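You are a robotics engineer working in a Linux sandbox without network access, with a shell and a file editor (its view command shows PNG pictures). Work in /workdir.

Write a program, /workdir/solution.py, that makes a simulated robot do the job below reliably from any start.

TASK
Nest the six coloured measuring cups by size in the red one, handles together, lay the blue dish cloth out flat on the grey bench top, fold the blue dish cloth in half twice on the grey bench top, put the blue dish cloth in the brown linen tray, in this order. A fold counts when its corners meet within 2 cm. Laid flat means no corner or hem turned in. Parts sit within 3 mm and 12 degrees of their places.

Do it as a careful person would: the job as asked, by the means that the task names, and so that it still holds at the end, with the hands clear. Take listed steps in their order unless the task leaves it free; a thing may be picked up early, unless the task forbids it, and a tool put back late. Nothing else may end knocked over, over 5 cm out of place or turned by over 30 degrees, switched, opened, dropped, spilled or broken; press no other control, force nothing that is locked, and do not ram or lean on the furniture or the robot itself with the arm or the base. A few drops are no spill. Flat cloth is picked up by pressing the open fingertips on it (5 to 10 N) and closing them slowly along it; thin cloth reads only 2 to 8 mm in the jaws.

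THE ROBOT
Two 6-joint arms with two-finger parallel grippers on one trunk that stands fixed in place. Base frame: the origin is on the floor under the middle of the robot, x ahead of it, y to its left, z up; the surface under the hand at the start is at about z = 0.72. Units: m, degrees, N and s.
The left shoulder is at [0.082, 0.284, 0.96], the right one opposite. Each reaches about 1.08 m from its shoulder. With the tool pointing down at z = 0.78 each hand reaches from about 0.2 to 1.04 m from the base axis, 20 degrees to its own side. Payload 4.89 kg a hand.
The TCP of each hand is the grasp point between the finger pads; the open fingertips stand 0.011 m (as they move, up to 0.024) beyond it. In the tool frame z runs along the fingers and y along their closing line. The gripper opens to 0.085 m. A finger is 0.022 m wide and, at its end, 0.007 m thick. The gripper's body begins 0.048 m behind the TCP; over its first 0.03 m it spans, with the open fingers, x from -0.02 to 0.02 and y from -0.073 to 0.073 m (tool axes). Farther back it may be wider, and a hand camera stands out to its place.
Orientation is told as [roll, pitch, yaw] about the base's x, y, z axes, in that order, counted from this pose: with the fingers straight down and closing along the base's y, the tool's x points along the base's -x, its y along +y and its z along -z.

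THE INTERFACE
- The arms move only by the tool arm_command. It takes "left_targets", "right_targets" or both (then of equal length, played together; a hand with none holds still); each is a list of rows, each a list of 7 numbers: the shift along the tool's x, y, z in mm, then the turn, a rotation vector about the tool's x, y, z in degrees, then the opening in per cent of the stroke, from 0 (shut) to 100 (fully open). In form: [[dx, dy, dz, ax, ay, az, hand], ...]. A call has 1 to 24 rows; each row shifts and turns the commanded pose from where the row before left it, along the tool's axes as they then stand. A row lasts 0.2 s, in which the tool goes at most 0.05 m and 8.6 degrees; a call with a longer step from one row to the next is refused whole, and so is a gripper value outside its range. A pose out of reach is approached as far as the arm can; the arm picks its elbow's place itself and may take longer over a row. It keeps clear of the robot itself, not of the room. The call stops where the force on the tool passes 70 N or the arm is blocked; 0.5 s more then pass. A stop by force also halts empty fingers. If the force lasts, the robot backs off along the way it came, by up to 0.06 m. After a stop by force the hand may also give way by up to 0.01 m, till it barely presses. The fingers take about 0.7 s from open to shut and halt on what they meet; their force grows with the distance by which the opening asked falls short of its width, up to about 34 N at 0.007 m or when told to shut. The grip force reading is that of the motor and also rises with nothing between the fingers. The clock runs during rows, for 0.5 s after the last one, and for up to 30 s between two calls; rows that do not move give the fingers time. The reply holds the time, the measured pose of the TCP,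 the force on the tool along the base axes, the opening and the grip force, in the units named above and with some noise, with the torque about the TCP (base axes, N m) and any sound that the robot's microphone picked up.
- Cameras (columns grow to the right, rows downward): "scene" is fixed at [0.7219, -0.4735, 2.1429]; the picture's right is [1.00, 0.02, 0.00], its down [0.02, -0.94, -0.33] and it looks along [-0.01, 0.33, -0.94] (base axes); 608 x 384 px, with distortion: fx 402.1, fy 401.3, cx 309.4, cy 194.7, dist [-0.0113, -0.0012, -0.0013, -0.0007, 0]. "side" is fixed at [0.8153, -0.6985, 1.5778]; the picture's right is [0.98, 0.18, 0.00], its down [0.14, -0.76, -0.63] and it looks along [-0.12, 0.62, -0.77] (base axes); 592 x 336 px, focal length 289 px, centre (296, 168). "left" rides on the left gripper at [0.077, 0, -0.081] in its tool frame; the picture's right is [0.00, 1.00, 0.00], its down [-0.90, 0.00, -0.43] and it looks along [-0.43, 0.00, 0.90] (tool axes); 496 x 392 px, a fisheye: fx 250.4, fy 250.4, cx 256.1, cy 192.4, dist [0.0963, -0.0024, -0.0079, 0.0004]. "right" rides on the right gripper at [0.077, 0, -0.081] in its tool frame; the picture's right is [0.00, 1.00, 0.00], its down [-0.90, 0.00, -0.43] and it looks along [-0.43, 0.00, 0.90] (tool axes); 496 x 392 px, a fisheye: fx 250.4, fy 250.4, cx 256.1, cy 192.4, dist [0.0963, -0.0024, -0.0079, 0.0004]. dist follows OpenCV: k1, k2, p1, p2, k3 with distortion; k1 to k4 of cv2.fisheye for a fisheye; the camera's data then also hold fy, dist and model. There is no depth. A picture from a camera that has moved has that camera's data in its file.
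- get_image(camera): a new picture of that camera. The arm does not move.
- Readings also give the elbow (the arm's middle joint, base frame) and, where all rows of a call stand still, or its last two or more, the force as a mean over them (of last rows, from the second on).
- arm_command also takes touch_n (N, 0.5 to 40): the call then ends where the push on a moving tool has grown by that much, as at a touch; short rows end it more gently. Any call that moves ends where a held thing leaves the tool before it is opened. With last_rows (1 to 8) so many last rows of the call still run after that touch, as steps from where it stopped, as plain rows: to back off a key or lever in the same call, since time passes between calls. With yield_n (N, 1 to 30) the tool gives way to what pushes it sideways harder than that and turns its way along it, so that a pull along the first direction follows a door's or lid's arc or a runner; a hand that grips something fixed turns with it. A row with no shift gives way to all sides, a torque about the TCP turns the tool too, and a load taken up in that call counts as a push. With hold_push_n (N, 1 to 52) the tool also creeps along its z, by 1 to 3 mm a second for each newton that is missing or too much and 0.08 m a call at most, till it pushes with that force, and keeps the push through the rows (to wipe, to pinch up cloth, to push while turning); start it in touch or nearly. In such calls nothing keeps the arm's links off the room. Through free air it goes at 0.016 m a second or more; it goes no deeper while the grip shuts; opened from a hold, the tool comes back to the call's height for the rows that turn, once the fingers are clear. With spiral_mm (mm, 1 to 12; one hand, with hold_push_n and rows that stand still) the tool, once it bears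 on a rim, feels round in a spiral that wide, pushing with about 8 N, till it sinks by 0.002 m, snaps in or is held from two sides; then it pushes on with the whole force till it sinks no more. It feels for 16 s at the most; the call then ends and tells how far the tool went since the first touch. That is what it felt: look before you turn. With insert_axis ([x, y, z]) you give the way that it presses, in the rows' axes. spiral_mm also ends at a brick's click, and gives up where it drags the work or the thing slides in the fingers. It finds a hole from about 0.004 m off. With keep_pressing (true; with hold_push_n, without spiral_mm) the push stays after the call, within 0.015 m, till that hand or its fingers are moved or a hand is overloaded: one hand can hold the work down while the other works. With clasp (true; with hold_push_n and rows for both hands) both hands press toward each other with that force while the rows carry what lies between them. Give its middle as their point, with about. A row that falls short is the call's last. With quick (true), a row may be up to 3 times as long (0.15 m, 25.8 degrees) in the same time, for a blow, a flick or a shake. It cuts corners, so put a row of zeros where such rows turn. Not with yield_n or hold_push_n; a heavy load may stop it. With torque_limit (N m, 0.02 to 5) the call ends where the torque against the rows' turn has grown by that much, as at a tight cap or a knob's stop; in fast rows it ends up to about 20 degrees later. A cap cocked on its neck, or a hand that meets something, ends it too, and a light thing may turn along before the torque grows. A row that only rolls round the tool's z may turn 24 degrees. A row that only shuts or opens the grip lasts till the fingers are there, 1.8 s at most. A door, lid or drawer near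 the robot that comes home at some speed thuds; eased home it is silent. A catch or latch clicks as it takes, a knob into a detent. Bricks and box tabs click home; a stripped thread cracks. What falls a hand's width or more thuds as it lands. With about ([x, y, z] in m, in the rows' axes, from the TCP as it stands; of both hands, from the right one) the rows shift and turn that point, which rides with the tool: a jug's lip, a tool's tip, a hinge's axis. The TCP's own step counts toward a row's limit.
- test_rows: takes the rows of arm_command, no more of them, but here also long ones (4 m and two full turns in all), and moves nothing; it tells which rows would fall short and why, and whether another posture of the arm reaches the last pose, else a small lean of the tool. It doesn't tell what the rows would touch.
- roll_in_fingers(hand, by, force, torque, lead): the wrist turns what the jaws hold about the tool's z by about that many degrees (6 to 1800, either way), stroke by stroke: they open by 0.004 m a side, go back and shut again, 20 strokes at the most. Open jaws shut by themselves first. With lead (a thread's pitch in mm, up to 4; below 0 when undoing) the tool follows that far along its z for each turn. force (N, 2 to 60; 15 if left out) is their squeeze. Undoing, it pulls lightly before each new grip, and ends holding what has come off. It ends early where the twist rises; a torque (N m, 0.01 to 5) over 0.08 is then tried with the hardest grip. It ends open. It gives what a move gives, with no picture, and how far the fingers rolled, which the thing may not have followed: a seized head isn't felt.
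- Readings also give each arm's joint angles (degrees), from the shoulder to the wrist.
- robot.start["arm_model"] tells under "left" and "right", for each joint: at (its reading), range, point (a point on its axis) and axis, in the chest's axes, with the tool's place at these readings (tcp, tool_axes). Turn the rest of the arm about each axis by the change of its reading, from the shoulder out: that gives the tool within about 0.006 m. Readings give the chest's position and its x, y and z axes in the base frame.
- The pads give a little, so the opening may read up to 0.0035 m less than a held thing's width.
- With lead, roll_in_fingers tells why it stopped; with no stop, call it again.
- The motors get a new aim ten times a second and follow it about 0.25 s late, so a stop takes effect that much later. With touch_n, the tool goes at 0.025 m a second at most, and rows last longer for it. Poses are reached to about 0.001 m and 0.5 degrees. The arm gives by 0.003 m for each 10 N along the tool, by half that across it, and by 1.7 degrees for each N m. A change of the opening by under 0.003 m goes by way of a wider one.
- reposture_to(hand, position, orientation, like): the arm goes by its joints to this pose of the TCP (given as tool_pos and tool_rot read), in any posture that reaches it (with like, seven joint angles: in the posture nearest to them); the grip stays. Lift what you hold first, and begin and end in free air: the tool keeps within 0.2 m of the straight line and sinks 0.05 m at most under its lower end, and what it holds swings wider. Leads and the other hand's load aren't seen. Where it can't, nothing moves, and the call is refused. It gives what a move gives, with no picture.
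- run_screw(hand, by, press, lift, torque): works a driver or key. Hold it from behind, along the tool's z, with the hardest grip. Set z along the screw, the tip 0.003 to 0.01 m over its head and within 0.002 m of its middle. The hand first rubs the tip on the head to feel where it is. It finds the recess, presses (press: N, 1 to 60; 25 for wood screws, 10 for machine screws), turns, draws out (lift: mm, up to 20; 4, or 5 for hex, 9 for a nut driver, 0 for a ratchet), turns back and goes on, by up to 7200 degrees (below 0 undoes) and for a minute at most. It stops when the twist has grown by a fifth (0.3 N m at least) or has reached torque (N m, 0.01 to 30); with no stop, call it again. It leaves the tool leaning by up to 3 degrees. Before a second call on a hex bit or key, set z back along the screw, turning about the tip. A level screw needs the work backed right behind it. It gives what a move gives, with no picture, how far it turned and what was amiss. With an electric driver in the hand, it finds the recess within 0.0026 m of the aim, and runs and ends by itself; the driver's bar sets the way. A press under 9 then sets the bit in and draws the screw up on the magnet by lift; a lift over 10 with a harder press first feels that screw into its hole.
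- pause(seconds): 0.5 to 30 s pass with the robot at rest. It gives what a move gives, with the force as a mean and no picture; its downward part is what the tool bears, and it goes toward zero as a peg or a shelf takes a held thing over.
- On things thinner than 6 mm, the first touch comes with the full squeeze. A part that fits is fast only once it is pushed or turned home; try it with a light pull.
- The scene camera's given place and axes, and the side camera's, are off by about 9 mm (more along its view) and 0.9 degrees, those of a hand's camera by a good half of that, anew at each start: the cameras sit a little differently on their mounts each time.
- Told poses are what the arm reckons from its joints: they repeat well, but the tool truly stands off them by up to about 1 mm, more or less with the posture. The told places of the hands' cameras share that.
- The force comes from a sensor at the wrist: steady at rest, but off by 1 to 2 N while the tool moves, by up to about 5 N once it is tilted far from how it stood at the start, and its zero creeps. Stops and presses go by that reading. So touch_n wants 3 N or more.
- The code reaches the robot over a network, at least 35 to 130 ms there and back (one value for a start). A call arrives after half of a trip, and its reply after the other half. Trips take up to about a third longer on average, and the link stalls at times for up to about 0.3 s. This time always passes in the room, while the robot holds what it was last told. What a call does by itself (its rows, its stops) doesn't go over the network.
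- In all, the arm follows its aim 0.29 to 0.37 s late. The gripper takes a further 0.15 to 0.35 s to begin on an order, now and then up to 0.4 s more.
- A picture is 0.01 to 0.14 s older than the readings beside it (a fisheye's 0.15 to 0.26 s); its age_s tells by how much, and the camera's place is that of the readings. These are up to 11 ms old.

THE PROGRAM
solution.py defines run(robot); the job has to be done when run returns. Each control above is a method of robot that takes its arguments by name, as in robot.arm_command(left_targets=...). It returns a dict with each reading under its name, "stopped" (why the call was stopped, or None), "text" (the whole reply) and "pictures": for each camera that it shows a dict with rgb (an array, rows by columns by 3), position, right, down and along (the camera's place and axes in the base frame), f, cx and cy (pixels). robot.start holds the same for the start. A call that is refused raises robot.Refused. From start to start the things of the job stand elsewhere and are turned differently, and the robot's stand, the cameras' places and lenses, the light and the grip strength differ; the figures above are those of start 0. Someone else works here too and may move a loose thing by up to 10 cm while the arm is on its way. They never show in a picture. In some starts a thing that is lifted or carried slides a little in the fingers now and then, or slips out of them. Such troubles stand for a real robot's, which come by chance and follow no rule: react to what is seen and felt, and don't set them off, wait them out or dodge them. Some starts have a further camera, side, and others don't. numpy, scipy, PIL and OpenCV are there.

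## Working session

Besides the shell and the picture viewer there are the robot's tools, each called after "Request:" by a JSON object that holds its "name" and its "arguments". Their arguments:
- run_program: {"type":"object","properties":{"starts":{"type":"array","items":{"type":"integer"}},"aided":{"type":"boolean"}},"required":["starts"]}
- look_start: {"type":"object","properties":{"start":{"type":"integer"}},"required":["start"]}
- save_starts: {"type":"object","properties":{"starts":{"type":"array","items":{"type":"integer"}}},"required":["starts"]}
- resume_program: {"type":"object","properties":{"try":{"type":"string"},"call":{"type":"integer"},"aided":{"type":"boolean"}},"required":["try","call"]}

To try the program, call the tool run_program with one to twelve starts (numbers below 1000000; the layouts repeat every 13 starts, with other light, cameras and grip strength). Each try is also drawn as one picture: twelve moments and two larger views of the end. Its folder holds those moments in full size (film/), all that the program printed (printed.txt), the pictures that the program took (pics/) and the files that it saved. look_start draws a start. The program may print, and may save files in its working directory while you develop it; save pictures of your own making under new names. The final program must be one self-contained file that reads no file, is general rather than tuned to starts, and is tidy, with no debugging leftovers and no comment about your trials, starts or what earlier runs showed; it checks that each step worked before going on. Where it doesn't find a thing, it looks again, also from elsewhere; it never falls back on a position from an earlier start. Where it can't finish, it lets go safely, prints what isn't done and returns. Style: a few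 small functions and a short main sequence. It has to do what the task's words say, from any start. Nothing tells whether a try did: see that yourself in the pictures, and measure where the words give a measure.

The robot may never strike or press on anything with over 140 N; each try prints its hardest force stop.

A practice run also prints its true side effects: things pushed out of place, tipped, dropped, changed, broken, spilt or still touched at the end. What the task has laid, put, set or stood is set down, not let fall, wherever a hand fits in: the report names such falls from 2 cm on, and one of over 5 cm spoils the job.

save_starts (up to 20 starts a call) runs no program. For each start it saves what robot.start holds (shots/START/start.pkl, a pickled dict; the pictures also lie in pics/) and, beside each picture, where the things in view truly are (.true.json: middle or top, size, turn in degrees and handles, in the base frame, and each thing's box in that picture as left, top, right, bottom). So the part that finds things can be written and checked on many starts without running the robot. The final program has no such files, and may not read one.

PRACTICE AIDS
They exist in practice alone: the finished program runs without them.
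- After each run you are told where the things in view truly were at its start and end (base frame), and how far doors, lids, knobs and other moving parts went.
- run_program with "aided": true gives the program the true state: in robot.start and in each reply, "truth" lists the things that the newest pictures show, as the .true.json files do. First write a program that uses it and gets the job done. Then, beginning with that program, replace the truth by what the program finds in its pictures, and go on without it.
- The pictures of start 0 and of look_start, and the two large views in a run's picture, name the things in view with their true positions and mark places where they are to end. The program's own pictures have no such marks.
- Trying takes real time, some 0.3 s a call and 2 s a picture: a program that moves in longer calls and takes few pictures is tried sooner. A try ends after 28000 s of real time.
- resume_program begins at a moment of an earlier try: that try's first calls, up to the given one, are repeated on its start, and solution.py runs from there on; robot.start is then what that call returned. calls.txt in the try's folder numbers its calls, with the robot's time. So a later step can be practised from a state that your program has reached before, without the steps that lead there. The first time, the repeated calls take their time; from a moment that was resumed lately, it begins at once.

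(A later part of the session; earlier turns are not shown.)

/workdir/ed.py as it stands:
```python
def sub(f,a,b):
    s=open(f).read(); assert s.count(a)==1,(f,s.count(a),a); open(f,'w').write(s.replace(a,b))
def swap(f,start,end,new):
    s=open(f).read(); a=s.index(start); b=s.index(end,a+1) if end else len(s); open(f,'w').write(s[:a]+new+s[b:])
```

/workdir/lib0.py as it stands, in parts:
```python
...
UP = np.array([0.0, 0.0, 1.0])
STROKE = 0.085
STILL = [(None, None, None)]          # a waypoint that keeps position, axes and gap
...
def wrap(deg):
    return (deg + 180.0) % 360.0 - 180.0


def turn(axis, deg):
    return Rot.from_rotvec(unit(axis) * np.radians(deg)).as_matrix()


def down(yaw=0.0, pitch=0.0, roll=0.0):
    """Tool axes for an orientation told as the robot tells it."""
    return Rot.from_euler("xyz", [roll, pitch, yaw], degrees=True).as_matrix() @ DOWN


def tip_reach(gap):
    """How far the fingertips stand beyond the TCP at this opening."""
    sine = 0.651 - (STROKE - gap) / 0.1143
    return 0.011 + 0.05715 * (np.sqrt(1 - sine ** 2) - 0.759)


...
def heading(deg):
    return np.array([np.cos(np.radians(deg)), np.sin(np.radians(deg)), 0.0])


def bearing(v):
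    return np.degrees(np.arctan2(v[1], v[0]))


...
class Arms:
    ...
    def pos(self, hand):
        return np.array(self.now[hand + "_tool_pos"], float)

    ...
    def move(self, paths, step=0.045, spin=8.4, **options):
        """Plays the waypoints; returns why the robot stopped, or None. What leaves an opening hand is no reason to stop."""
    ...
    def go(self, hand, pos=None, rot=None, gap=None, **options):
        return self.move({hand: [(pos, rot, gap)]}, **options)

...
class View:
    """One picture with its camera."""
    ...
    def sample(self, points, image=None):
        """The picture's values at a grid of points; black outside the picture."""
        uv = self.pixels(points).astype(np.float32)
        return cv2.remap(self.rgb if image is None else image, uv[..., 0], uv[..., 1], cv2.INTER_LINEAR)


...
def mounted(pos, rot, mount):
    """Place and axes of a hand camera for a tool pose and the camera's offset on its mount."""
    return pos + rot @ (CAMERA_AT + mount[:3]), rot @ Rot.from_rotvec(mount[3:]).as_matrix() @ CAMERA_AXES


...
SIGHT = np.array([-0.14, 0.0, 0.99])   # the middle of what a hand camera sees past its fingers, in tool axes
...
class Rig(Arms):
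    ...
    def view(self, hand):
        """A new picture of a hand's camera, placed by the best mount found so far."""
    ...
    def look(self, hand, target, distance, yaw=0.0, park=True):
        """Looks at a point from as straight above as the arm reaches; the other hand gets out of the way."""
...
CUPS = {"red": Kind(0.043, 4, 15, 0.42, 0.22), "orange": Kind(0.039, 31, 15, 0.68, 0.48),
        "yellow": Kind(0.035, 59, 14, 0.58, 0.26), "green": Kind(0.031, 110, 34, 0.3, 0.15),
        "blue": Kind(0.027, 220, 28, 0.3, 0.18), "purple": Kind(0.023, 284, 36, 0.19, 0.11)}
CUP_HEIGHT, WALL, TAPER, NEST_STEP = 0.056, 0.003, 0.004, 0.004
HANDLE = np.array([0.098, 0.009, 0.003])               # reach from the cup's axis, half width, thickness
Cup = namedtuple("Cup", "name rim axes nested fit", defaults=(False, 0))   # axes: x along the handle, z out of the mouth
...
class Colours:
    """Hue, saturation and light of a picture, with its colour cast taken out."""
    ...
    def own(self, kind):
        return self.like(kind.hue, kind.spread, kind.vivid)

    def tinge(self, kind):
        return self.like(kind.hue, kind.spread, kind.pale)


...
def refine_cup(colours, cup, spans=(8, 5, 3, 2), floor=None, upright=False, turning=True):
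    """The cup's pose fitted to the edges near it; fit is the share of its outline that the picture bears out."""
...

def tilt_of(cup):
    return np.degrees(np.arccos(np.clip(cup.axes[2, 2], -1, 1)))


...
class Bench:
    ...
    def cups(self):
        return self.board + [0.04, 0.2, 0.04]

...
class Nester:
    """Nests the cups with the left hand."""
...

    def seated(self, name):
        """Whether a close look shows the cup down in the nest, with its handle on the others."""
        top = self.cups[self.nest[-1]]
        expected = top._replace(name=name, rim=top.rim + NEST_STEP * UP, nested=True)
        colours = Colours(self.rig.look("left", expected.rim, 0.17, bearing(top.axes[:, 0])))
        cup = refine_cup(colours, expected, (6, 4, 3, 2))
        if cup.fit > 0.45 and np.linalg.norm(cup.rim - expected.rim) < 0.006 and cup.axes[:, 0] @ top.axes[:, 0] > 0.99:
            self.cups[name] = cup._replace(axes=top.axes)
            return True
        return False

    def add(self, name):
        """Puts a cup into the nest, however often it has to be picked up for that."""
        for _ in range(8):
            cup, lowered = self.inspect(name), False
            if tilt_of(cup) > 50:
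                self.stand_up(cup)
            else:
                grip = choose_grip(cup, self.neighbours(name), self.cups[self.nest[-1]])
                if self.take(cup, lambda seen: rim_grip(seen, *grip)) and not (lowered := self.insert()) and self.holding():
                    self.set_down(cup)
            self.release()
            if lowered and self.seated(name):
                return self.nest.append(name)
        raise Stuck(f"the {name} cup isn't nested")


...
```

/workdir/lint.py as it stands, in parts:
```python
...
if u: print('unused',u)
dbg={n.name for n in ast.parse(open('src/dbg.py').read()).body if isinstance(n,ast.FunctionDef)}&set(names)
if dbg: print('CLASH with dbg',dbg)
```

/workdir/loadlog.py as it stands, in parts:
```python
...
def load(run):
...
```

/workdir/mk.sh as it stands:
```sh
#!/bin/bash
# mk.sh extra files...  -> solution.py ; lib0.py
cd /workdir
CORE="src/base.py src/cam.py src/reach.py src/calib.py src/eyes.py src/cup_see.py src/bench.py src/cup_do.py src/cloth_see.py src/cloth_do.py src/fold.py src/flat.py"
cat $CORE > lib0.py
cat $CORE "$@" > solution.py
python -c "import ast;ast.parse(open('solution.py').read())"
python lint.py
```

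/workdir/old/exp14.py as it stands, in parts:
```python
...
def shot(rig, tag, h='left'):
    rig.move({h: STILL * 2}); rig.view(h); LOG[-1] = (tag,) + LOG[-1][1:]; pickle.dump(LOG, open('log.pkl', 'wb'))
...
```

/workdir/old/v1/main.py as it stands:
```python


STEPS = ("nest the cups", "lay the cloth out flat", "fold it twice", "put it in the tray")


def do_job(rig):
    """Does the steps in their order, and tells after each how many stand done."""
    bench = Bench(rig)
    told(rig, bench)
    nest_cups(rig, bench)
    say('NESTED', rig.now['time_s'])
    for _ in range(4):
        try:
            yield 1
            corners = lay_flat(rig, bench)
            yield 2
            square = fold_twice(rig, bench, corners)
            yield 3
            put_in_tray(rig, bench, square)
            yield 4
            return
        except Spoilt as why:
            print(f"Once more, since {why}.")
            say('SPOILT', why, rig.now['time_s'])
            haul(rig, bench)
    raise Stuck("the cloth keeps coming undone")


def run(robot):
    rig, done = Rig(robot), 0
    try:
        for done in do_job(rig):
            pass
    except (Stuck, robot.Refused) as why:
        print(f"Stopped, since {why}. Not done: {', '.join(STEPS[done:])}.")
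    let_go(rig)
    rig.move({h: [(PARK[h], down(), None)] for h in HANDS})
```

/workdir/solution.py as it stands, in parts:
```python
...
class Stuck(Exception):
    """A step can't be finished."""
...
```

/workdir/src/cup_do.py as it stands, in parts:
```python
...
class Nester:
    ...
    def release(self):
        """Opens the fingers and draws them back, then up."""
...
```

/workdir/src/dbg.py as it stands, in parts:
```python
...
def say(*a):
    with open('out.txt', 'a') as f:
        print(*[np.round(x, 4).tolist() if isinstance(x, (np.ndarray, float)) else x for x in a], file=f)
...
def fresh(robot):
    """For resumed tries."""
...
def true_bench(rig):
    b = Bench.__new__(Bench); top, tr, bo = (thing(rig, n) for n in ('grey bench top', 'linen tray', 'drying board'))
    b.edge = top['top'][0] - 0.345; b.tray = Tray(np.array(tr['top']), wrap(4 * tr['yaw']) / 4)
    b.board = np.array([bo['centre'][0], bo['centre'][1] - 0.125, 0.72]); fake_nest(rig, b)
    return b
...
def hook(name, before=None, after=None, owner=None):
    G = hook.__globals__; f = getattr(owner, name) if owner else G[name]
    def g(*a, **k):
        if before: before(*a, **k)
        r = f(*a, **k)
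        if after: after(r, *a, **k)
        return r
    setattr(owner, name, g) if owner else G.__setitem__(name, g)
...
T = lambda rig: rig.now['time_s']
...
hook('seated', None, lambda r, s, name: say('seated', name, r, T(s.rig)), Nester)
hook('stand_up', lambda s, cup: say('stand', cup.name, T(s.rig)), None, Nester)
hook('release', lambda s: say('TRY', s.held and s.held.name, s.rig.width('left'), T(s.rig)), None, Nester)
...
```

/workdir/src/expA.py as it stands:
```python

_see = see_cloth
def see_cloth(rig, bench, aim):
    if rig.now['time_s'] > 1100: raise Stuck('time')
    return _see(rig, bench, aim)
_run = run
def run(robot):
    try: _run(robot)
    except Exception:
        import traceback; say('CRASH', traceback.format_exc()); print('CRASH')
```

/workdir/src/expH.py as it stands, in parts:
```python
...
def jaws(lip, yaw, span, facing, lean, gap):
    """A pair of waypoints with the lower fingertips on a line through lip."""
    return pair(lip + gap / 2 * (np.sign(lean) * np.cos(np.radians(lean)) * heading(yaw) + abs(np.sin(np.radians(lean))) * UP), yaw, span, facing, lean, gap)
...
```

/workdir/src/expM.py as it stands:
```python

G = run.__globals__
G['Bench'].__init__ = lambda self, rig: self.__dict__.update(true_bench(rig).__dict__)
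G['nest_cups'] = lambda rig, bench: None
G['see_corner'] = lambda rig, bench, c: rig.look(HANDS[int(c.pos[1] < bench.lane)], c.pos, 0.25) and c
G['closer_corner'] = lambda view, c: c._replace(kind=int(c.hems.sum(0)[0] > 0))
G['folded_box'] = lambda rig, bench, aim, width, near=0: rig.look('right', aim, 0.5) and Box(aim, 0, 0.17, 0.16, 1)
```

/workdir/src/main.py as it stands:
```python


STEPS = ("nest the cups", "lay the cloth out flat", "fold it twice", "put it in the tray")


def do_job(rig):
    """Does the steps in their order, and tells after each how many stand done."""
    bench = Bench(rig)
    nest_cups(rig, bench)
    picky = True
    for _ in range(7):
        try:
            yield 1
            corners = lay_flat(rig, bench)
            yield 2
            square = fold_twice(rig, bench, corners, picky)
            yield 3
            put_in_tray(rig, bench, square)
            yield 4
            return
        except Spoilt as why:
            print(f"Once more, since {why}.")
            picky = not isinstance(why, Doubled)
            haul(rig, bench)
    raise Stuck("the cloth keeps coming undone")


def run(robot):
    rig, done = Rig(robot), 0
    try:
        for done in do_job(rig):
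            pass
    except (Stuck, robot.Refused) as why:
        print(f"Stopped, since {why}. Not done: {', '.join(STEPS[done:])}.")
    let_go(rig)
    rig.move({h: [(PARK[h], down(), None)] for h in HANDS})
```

View /workdir/view/a.png

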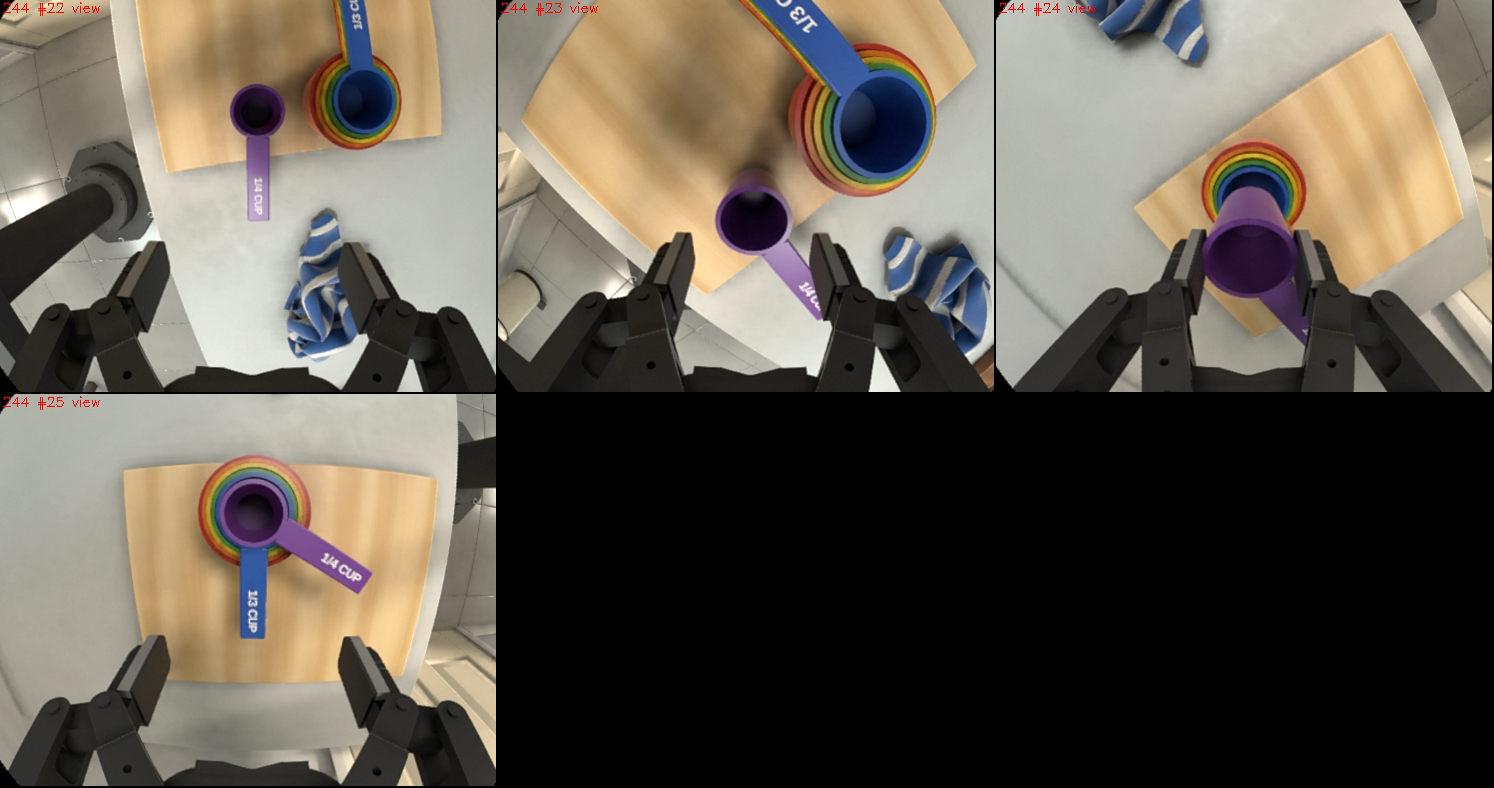

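```bash
cd /workdir; cat > /tmp/e.py <<'E'
from ed import *
sub('src/cup_see.py','''def tilt_of(cup):''','''def handle_turn(colours, cup):
    """By how many degrees the picture shows an upright cup's handle to be turned from where it is expected."""
    turns, kind = np.arange(-180, 180, 1.0), CUPS[cup.name]
    strips = np.array([[x, y, 0] for x in np.linspace(0.055, 0.092, 8) for y in (-0.012, -0.0065, 0.0065, 0.012)])
    shown = colours.view.sample(np.stack([cup.rim + strips @ turn(UP, -by) @ cup.axes.T for by in turns]),
                                colours.own(kind) + colours.tinge(kind))
    return turns[np.argmax(shown @ np.where(np.abs(strips[:, 1]) < HANDLE[1], 1, -1) + np.cos(np.radians(turns)))]


def tilt_of(cup):''')
swap('src/cup_do.py','    def seated(','    def add(','''    def push_handle(self, cup, by):
        """Pushes a nested cup's handle, which is turned that far from the others, round to them with the shut fingertips."""
        yaw, side = bearing(cup.axes[:, 0]), np.sign(by)
        arc = [cup.rim + turn(UP, yaw + angle) @ [0.075, side * 0.0165, tip_reach(0) - 0.007]
               for angle in np.linspace(by + side * 14, 0, 3 + int(abs(by) / 10))]
        self.rig.move({"left": [(arc[0] + height * UP, down(yaw), 0.0) for height in (0.06, 0.02, 0.02)]})
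        if not self.rig.go("left", arc[0], step=0.005, touch_n=4):
            self.rig.move({"left": [(pos, None, None) for pos in arc] + STILL * 2}, step=0.006, touch_n=4)
        self.rig.move({"left": [(self.rig.pos("left") + 0.004 * side * heading(yaw + 90) + height * UP, None, gap)
                                for height, gap in ((0, 0.0), (0.06, 0.0), (0.07, STROKE))]})

    def seated(self, name):
        """Whether a close look shows the cup down in the nest, with its handle on the others, if need be after a push."""
        top = self.cups[self.nest[-1]]
        expected = top._replace(name=name, rim=top.rim + NEST_STEP * UP, nested=True)
        for _ in range(4):
            colours = Colours(self.rig.look("left", expected.rim, 0.17, bearing(top.axes[:, 0])))
            cup = refine_cup(colours, expected._replace(axes=turn(UP, handle_turn(colours, expected)) @ top.axes), (6, 4, 3, 2))
            if cup.fit < 0.45 or np.linalg.norm(cup.rim - expected.rim) > 0.006:
                break
            cup, by = cup._replace(axes=top.axes), wrap(bearing(cup.axes[:, 0]) - bearing(top.axes[:, 0]))
            if abs(by) < 7:
                self.cups[name] = cup
                return True
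            self.push_handle(cup, by)
        return False

''')
sub('src/dbg.py',"hook('stand_up',","hook('push_handle', lambda s, cup, by: say('PUSH', cup.name, by, T(s.rig)), None, Nester)\nhook('stand_up',")
E
PYTHONPATH=. python /tmp/e.py; ./mk.sh src/main.py src/dbg.py src/expA.py; cat > t23.py <<'E'
import sys,re,glob
from lib0 import *
from loadlog import load
from zoom import logged
from multiprocessing import Pool
def one(run):
    txt=open(run+'/out.txt').read(); L=load(run); out=[]
    for m in re.finditer(r'seated (\w+) True (\S+)',txt):
        tag,cam,r=next(e for e in L if abs(e[2]['time_s']-float(m[2]))<0.06)
        v=View(r['pictures'][cam]); ro=r[cam+'_tool_rot']; v.pos,v.axes=mounted(np.array(r[cam+'_tool_pos']),down(ro[2],ro[1],ro[0]),r['mount'][0])
        red=next(x for x in r['truth'] if x['name'].startswith('red')); me=[x for x in r['truth'] if x['name'].startswith(m[1]) and 'cloth' not in x['name']]
        rim=v.pos+down(ro[2],ro[1],ro[0])@SIGHT*0.17
        c=Colours(v); e=Cup(m[1],rim,turn(UP,red['yaw']),True); h=handle_turn(c,e)
        cup=refine_cup(c,e._replace(axes=turn(UP,h)@e.axes),(6,4,3,2))
        out.append('%s %d/%d/%s f%.2f d%.0f'%(m[1][0],h,wrap(bearing(cup.axes[:,0])-red['yaw']),me and int(wrap(me[0]['yaw']-red['yaw'])),cup.fit,1000*np.linalg.norm(cup.rim-rim)))
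    return run[-3:]+' '+' | '.join(out)
if __name__=='__main__':
    print('\n'.join(Pool(2).map(one,sorted(glob.glob('runs/05[27]_*')+glob.glob('runs/060*')))))
E
python t23.py; cat src/expP.py
```

```text
CLASH with dbg {'folded_box'}
219 o -1/0/0 f0.96 d5 | y 0/0/0 f0.94 d7 | g 0/-1/-1 f0.91 d6 | b 0/0/0 f0.99 d5 | p 0/0/0 f0.96 d8
220 o 1/0/0 f0.49 d4 | y 1/0/0 f0.92 d7 | g 1/0/0 f0.97 d10 | b 1/0/0 f0.97 d8 | p 1/0/0 f0.93 d7
221 o 1/0/0 f0.92 d10 | y 2/0/0 f0.90 d10 | g 2/0/0 f0.99 d7 | b 1/0/0 f0.94 d9 | p 0/-1/-1 f0.93 d10
222 o 1/0/0 f0.92 d4 | y 2/0/0 f0.84 d2 | g 1/0/0 f1.00 d5 | b 2/1/1 f0.94 d3 | p 1/0/0 f0.91 d2
223 o -2/0/0 f0.55 d5 | y -2/0/-1 f0.91 d8 | g -3/0/0 f0.90 d9 | b -2/0/0 f0.97 d8 | p -3/0/-1 f0.90 d6
224 o -1/0/0 f0.93 d5 | y -1/0/0 f0.91 d6 | g 0/0/0 f0.91 d4 | b 0/0/0 f0.95 d7 | p 0/0/1 f0.92 d6
225 o 0/0/0 f0.95 d6 | y -1/0/0 f0.91 d7 | g 0/0/0 f0.96 d6 | b 0/0/0 f0.95 d6 | p 0/0/0 f0.93 d8
226 o 2/-1/-1 f0.90 d5 | y 4/0/1 f0.87 d4 | g 2/0/0 f1.00 d4 | b 2/0/0 f0.99 d3 | p 2/0/-1 f0.99 d3
227 o -2/-3/0 f0.50 d2 | y -3/-3/-1 f0.67 d6 | g -3/-1/0 f0.67 d10 | b -3/0/0 f0.63 d12 | p -4/0/-1 f0.95 d12
228 o -1/0/0 f0.94 d7 | y -1/0/0 f0.91 d6 | g 0/0/0 f0.54 d7 | b 0/0/0 f0.94 d7 | p 0/0/0 f0.95 d8
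229 o 1/0/0 f0.93 d2 | y -1/0/0 f0.95 d1 | g 0/0/0 f0.84 d2 | b -1/0/0 f0.97 d2 | p 0/0/0 f0.97 d3
230 o 0/0/0 f0.94 d2 | y 1/0/0 f0.93 d2 | g 0/0/0 f0.98 d2 | b 0/0/0 f0.95 d2 | p -1/-1/-1 f0.93 d2
231 o -4/0/0 f0.94 d9 | y -4/0/-1 f0.94 d9 | g -3/-1/0 f1.00 d7 | b -3/0/0 f0.98 d8 | p -4/1/1 f0.96 d11
232 o 1/-1/0 f0.76 d6 | y 0/0/0 f0.88 d6 | g 0/-1/-1 f0.37 d2 | b 0/0/0 f0.93 d6 | p 0/0/0 f0.97 d6
233 o -1/-1/0 f0.34 d1 | y 0/0/0 f0.93 d7 | g 1/0/0 f0.92 d8 | b 0/0/0 f0.93 d7 | p 0/0/0 f0.93 d7
234 o -2/0/0 f0.95 d2 | y -1/0/0 f0.92 d2 | g -1/0/0 f0.91 d2 | b -1/0/0 f0.94 d2 | p -1/0/0 f0.92 d2
235 o -1/0/0 f0.95 d4 | y 1/0/0 f0.92 d4 | g -1/0/0 f0.88 d5 | b 0/0/0 f0.93 d3 | p -1/0/0 f0.93 d3
236 o -4/-1/-1 f0.92 d7 | y -2/0/1 f0.87 d8 | g 0/1/2 f0.98 d6 | b 0/2/2 f0.96 d8 | p 0/2/3 f0.95 d8
237 o -1/0/0 f0.96 d3 | y -3/0/0 f0.91 d3 | g -3/0/-1 f0.92 d4 | b -2/0/0 f0.93 d3 | p -3/0/0 f0.92 d4
238 o 0/0/-1 f0.94 d13 | y 1/1/0 f0.93 d14
239 o -1/0/0 f0.90 d3 | y -2/0/0 f0.94 d3 | g -2/0/0 f0.98 d4 | b -1/0/0 f0.95 d4 | p -1/0/0 f0.95 d2
240 o -3/0/0 f0.89 d4 | y -2/0/0 f0.91 d5 | g -3/-1/0 f0.83 d5 | b -2/0/0 f0.94 d5 | p -1/0/0 f0.93 d5
241 o -3/0/-1 f0.86 d5 | y -2/0/-1 f0.93 d3 | g -3/0/0 f1.00 d5 | b -3/0/0 f0.95 d4 | p -2/0/-1 f0.94 d2
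242 o -1/0/0 f0.95 d6 | y -1/0/1 f0.93 d5 | g -1/0/0 f0.98 d4 | b -1/0/0 f0.93 d5 | p -1/0/0 f0.93 d6
243 o -4/0/0 f0.98 d15 | y -4/0/0 f0.94 d14 | g -4/0/0 f0.94 d15 | b -3/0/1 f0.92 d14 | p -4/-1/0 f0.58 d17
244 o -1/0/0 f0.93 d2 | y -2/0/0 f0.93 d4 | g 0/0/0 f0.84 d3 | b -1/0/0 f0.93 d2 | p 57/59/60 f0.93 d5
245 o 0/0/0 f0.99 d5 | y 0/0/0 f0.94 d2 | g -1/-1/-1 f1.00 d5 | b 0/0/0 f0.98 d3 | p 0/0/1 f0.99 d4
246 o 3/0/0 f0.95 d4 | y 2/0/0 f0.92 d4 | g 3/0/0 f0.97 d4 | b 3/0/0 f0.94 d4 | p 3/0/0 f0.93 d4
247 o 0/0/0 f0.91 d1 | y -1/0/0 f0.89 d1 | g 0/0/0 f0.89 d2 | b 0/1/0 f0.93 d2 | p 0/0/-1 f0.90 d1
248 o 4/0/0 f0.91 d5 | y -1/-1/-1 f0.94 d3 | g 0/0/-1 f0.94 d3 | b 2/1/0 f0.96 d4 | p 3/1/0 f0.93 d6
249 o -3/-1/0 f0.36 d10 | y -1/0/0 f0.54 d22 | g -2/0/0 f0.39 d13 | b -2/0/0 f0.38 d12 | p -2/0/1 f0.91 d12
250 o -1/0/0 f0.93 d5 | y 0/0/0 f0.88 d4 | g -1/0/1 f0.95 d5 | b 0/0/0 f0.93 d4 | p -1/-1/-2 f0.89 d3
251 o 0/0/0 f0.95 d6 | y -1/0/0 f0.90 d6 | g -2/0/-1 f0.97 d8 | b -2/0/-1 f0.94 d6 | p -1/0/0 f0.93 d5
252 o 3/0/0 f0.96 d9 | y 2/0/0 f0.93 d11 | g 2/0/0 f0.99 d9 | b 2/0/0 f0.96 d9 | p 1/0/-1 f0.94 d12
253 o 0/0/0 f0.90 d5 | y -1/0/0 f0.90 d5 | g 0/0/0 f0.96 d6 | b -1/0/0 f0.93 d4 | p 0/0/0 f0.93 d2
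254 o -2/0/0 f0.87 d3 | y -2/0/0 f0.83 d3 | g -2/-1/0 f0.85 d2 | b -2/0/0 f0.96 d3 | p -2/0/-1 f0.97 d5

def run(robot):
    rig = fresh(robot); bench = true_bench(rig)
    n = Nester(rig, bench); n.nest = ['red', 'orange', 'yellow']
    for i, name in enumerate(n.nest):
        n.cups[name] = Cup(name, np.array([0.775, 0.2225, 0.788 + 0.004 * i]), turn(UP, 90), i > 0, 1)
    n.inspect('yellow')
    try: n.add('green')
    except Stuck as why: say('STUCK', why)
    let_go(rig)
```

```bash
cd /workdir; cat > src/expQ.py <<'E'

def run(robot):
    rig = fresh(robot); bench = true_bench(rig)
    n = Nester(rig, bench); n.nest = list(CUPS)[:5]
    for i, name in enumerate(n.nest):
        n.cups[name] = Cup(name, np.array([0.775, 0.2175, 0.788 + 0.004 * i]), turn(UP, 90), i > 0, 1)
    for k in range(3):
        n.seated('purple')
        say([(x['name'][:6], x['yaw'], x['centre']) for x in rig.shot['truth'] if 'cup' in x['name']])
        if k < 2:
            cup = n.cups['purple']; by = (-150, 25)[k]; side = -np.sign(by)
            arc = [cup.rim + turn(UP, 90 + a) @ [0.075, side * 0.0165, tip_reach(0) - 0.002] for a in np.linspace(side * 14, by, 18)]
            rig.move({'left': [(arc[0] + h * UP, down(90), 0.0) for h in (0.06, 0.02, 0.02, 0)]})
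            rig.move({'left': [(p, None, None) for p in arc] + STILL * 2}, step=0.008)
            rig.go('left', rig.pos('left') + 0.08 * UP)
E
./mk.sh src/main.py src/dbg.py src/expM.py; python mock.py 4 flat 2>&1 | tail -5; ./mk.sh src/main.py src/dbg.py src/expQ.py
```

```text
CLASH with dbg {'folded_box'}
    r = f(*a, **k)
  File "/workdir/solution.py", line 1584, in fold
    laid = [see_corner(rig, bench, corner, lambda view, spot: not dog_eared(view, spot)) for corner in far]
            ~~~~~~~~~~^^^^^^^^^^^^^^^^^^^^^^^^^^^^^^^^^^^^^^^^^^^^^^^^^^^^^^^^^^^^^^^^^^
TypeError: <lambda>() takes 3 positional arguments but 4 were given
CLASH with dbg {'folded_box'}
```

```bash
cd /workdir; sed -i "s/lambda rig, bench, c: rig.look/lambda rig, bench, c, *a: rig.look/" src/expM.py; ./mk.sh src/main.py src/dbg.py src/expM.py; python mock.py 4 flat 2>&1 | tail -8; ./mk.sh src/main.py src/dbg.py src/expQ.py
```

```text
CLASH with dbg {'folded_box'}
calls 64 time 196
CLASH with dbg {'folded_box'}
```

Request:
{"name": "resume_program", "arguments": {"try": "060_start244", "call": 103, "aided": true}}

```text
start 244: the program ran to its end; ended at 240 s after 35 calls; force stops 0; side effects: none; picture: runs/061_start244/film.png
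truly, at the start (base frame, m): orange nesting cup middle [0.85, 0.412, 0.76], turned 28.0 degrees; yellow nesting cup middle [0.583, 0.335, 0.76], turned 100.0 degrees; green nesting cup middle [0.971, 0.198, 0.745], turned 11.0 degrees; blue nesting cup middle [0.723, 0.336, 0.76], turned -90.0 degrees; purple nesting cup middle [0.683, 0.182, 0.76], turned -98.0 degrees; blue dish cloth middle [0.744, -0.044, 0.744], its own corners [[0.686, -0.055, 0.721], [0.726, -0.14, 0.721], [0.78, -0.11, 0.721], [0.755, 0.093, 0.731]], 20% lying open; grey bench top top [0.889, -0.04, 0.72], turned -90.0 degrees; linen tray top [0.796, -0.427, 0.725], turned -70.0 degrees; drying board middle [0.744, 0.295, 0.726], turned -90.0 degrees; red nesting cup middle [0.775, 0.245, 0.76], turned 90.0 degrees; brown linen tray middle [0.796, -0.427, 0.735], turned -70.0 degrees
truly, at the end (base frame, m): orange nesting cup middle [0.775, 0.247, 0.764], turned 90.0 degrees; yellow nesting cup middle [0.776, 0.25, 0.768], turned 90.0 degrees; green nesting cup middle [0.776, 0.254, 0.772], turned 90.0 degrees; blue nesting cup middle [0.777, 0.257, 0.776], turned 90.0 degrees; purple nesting cup middle [0.779, 0.259, 0.78], turned 85.0 degrees; blue dish cloth middle [0.744, -0.044, 0.744], its own corners [[0.686, -0.055, 0.721], [0.726, -0.14, 0.721], [0.78, -0.11, 0.721], [0.755, 0.093, 0.731]], 20% lying open; grey bench top top [0.889, -0.04, 0.72], turned -90.0 degrees; linen tray top [0.796, -0.427, 0.725], turned -70.0 degrees; red nesting cup middle [0.775, 0.245, 0.76], turned 90.0 degrees; drying board middle [0.744, 0.295, 0.726], turned -90.0 degrees; brown linen tray middle [0.796, -0.427, 0.735], turned -70.0 degrees
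truly, parts that move: door lever turns from 0 (shut) to 40 (open) degrees: -0 at the start, -0 to -0 on the way, -0 at the end
```

```bash
cd /workdir; cat runs/061_start244/out.txt | cut -c1-420
```

```text
PUSH purple 59.5823 180.7
seated purple True 193.6
[('orange', 90.0, [0.775, 0.247, 0.764]), ('yellow', 88.0, [0.776, 0.249, 0.768]), ('green ', 87.0, [0.777, 0.253, 0.772]), ('blue n', 80.0, [0.781, 0.255, 0.776]), ('purple', 90.0, [0.774, 0.258, 0.78]), ('red ne', 90.0, [0.775, 0.245, 0.76])]
PUSH purple -52.1469 207.1
seated purple True 219.7
[('orange', 90.0, [0.775, 0.247, 0.764]), ('yellow', 90.0, [0.776, 0.25, 0.768]), ('green ', 90.0, [0.776, 0.254, 0.772]), ('blue n', 92.0, [0.776, 0.257, 0.776]), ('purple', 94.0, [0.776, 0.259, 0.78]), ('red ne', 90.0, [0.775, 0.245, 0.76])]
PUSH purple 22.9252 228.8
seated purple True 239.6
[('orange', 90.0, [0.775, 0.247, 0.764]), ('yellow', 90.0, [0.776, 0.25, 0.768]), ('green ', 90.0, [0.776, 0.254, 0.772]), ('blue n', 90.0, [0.777, 0.257, 0.776]), ('purple', 85.0, [0.779, 0.259, 0.78]), ('red ne', 90.0, [0.775, 0.245, 0.76])]
```

```bash
cd /workdir; cat > /tmp/e.py <<'E'
from ed import *
swap('src/cup_do.py','    def push_handle(','    def seated(','''    def push_handle(self, cup, by):
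        """Pushes a nested cup's turned handle round to the others with the shut fingertips, and squares them all in the jaws."""
        rig, yaw, side = self.rig, bearing(cup.axes[:, 0]), np.sign(by)
        arc = [cup.rim + turn(UP, yaw + angle) @ [0.075, side * 0.0165, tip_reach(0) - 0.007]
               for angle in np.linspace(by + side * 14, 0, 3 + int(abs(by) / 10))]
        astride = cup.rim + 0.075 * heading(yaw) + (0.012 - NEST_STEP * len(self.nest)) * UP
        rig.move({"left": [(arc[0] + height * UP, down(yaw), 0.0) for height in (0.06, 0.02, 0.02)]})
        rig.move({"left": [(pos, None, None) for pos in arc]}, step=0.006, touch_n=4)
        rig.move({"left": [(rig.pos("left") + 0.03 * UP, None, None), (astride + 0.05 * UP, None, 0.07)] + STILL * 3})
        if not rig.go("left", astride, step=0.005, touch_n=4):
            rig.move({"left": [(None, None, gap) for gap in np.linspace(0.07, 0.02, 11)] + STILL * 3})
        self.release()

''')
E
PYTHONPATH=. python /tmp/e.py; ./mk.sh src/main.py src/dbg.py src/expQ.py
```

```text
CLASH with dbg {'folded_box'}
```

Request:
{"name": "resume_program", "arguments": {"try": "060_start244", "call": 103, "aided": true}}

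```text
start 244: the program ran to its end; ended at 274 s after 48 calls; force stops 0; side effects: none; picture: runs/062_start244/film.png
truly, at the start (base frame, m): orange nesting cup middle [0.85, 0.412, 0.76], turned 28.0 degrees; yellow nesting cup middle [0.583, 0.335, 0.76], turned 100.0 degrees; green nesting cup middle [0.971, 0.198, 0.745], turned 11.0 degrees; blue nesting cup middle [0.723, 0.336, 0.76], turned -90.0 degrees; purple nesting cup middle [0.683, 0.182, 0.76], turned -98.0 degrees; blue dish cloth middle [0.744, -0.044, 0.744], its own corners [[0.686, -0.055, 0.721], [0.726, -0.14, 0.721], [0.78, -0.11, 0.721], [0.755, 0.093, 0.731]], 20% lying open; grey bench top top [0.889, -0.04, 0.72], turned -90.0 degrees; linen tray top [0.796, -0.427, 0.725], turned -70.0 degrees; drying board middle [0.744, 0.295, 0.726], turned -90.0 degrees; red nesting cup middle [0.775, 0.245, 0.76], turned 90.0 degrees; brown linen tray middle [0.796, -0.427, 0.735], turned -70.0 degrees
truly, at the end (base frame, m): orange nesting cup middle [0.776, 0.246, 0.764], turned 89.0 degrees; yellow nesting cup middle [0.776, 0.248, 0.768], turned 89.0 degrees; green nesting cup middle [0.776, 0.251, 0.772], turned 89.0 degrees; blue nesting cup middle [0.776, 0.254, 0.776], turned 89.0 degrees; purple nesting cup middle [0.776, 0.256, 0.78], turned 88.0 degrees; blue dish cloth middle [0.744, -0.044, 0.744], its own corners [[0.686, -0.055, 0.721], [0.726, -0.14, 0.721], [0.78, -0.11, 0.721], [0.755, 0.093, 0.731]], 20% lying open; grey bench top top [0.889, -0.04, 0.72], turned -90.0 degrees; linen tray top [0.796, -0.427, 0.725], turned -70.0 degrees; red nesting cup middle [0.776, 0.245, 0.76], turned 89.0 degrees; drying board middle [0.744, 0.295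, 0.726], turned -90.0 degrees; brown linen tray middle [0.796, -0.427, 0.735], turned -70.0 degrees
truly, parts that move: door lever turns from 0 (shut) to 40 (open) degrees: -0 at the start, -0 to -0 on the way, -0 at the end
```

```bash
cd /workdir; cat runs/062_start244/out.txt | cut -c1-420; cat > src/expA.py <<'E'

_see = see_cloth
def see_cloth(rig, bench, aim):
    if rig.now['time_s'] > 1300: raise Stuck('time')
    return _see(rig, bench, aim)
_run = run
def run(robot):
    try: _run(robot)
    except Exception:
        import traceback; say('CRASH', traceback.format_exc()); print('CRASH')
E
./mk.sh src/main.py src/dbg.py src/expA.py; sed -n '/^def touch_up/,/^STEPS/p' solution.py
```

```text
PUSH purple 59.4657 180.7
TRY None 0.0201 199.8
seated purple True 206.1
[('orange', 90.0, [0.776, 0.246, 0.764]), ('yellow', 90.0, [0.775, 0.248, 0.768]), ('green ', 90.0, [0.776, 0.251, 0.772]), ('blue n', 90.0, [0.776, 0.254, 0.776]), ('purple', 89.0, [0.775, 0.255, 0.78]), ('red ne', 90.0, [0.775, 0.245, 0.76])]
PUSH purple -42.2517 219.7
TRY None 0.0201 236.2
seated purple True 242.5
[('orange', 91.0, [0.775, 0.246, 0.764]), ('yellow', 91.0, [0.775, 0.248, 0.768]), ('green ', 91.0, [0.775, 0.252, 0.772]), ('blue n', 91.0, [0.775, 0.254, 0.776]), ('purple', 92.0, [0.775, 0.256, 0.78]), ('red ne', 91.0, [0.775, 0.245, 0.76])]
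PUSH purple 26.6999 251.5
TRY None 0.0201 267.5
seated purple True 273.5
[('orange', 89.0, [0.776, 0.246, 0.764]), ('yellow', 89.0, [0.776, 0.248, 0.768]), ('green ', 89.0, [0.776, 0.251, 0.772]), ('blue n', 89.0, [0.776, 0.254, 0.776]), ('purple', 88.0, [0.776, 0.256, 0.78]), ('red ne', 89.0, [0.776, 0.245, 0.76])]
CLASH with dbg {'folded_box'}
def touch_up(rig, bench, top):
    """Strokes out what is turned in, on either face of the open cloth; gives its corners if that makes it flat."""
    left, turns = np.inf, 0
    for _ in range(16):
        box = outline_box(top)
        if top.body[:, 0].min() < bench.edge + 0.016:
            slide_end(rig, *end_of(box_corners(box)[:1:-1]), bench.at(bench.edge + SIDE + 0.03), -0.06)
        else:
            ring, faults = survey(rig, bench, box)
            depths = [fault.depth for fault in faults]
            if max(depths, default=0) < (0.0095 if left < np.inf else 0.001):
                return ring
            if any(fault.depth > FLAP and abs(fault.inward[1]) > 0.9 for fault in faults):
                return None
            if sum(depths) < 0.75 * left and max(depths) < FLAP:
                left = sum(depths)
                for fault in sorted(faults, key=lambda fault: -fault.pos[1]):
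                    stroke_out(rig, bench, fault)
            elif turns < 3 and ring[0].fit * ring[1].fit > 0.7:
                left, turns = np.inf, turns + 1
                turn_over(rig, bench, ring)
            else:
                return None
        top = see_cloth(rig, bench, bench.at(bench.edge + 0.2))
        if not lies_open(top, 0.8):
            return None


def lay_flat(rig, bench):
    """Hangs and lays the cloth, by ever better holds, till it lies flat; gives its corners."""
    missed, released, hem, best = [], [], None, 0
    for _ in range(24):
        top = see_cloth(rig, bench, bench.at(bench.edge + 0.22))
        sideways = wants_side(top) if lies_open(top, 0.8 if hem is None else 0.93) else None
        if stripes_ahead(top) and not sideways and lies_open(top, 0.935 if top.area > 1.02 * best else 0.8):
            if ring := touch_up(rig, bench, top):
                return ring
            top, best, sideways = see_cloth(rig, bench, bench.at(bench.edge + 0.22)), 0, True
        best = max(best, top.area)
        # A hem that has just been let go of may lie rolled over, and its fold then looks like the hem itself.
        corners = [c._replace(fit=c.fit - 0.05 * any(np.linalg.norm(c.pos - p) < 0.1 for p in released)) for c in find_corners(top)]
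        holds = [*corner_holds(corners), *hem_holds(top, corners), *tip_holds(top, corners)]
        plan = choose_plan(holds, bench, missed, released, hem, sideways)
        failed, released = open_further(rig, bench, plan) if plan else (fetch(rig, bench, top, missed), [])
        missed, hem = (missed + failed, hem) if failed else ([], plan and plan.hold.hem)
    raise Stuck("the cloth isn't laid flat")


STEPS = ("nest the cups", "lay the cloth out flat", "fold it twice", "put it in the tray")
```

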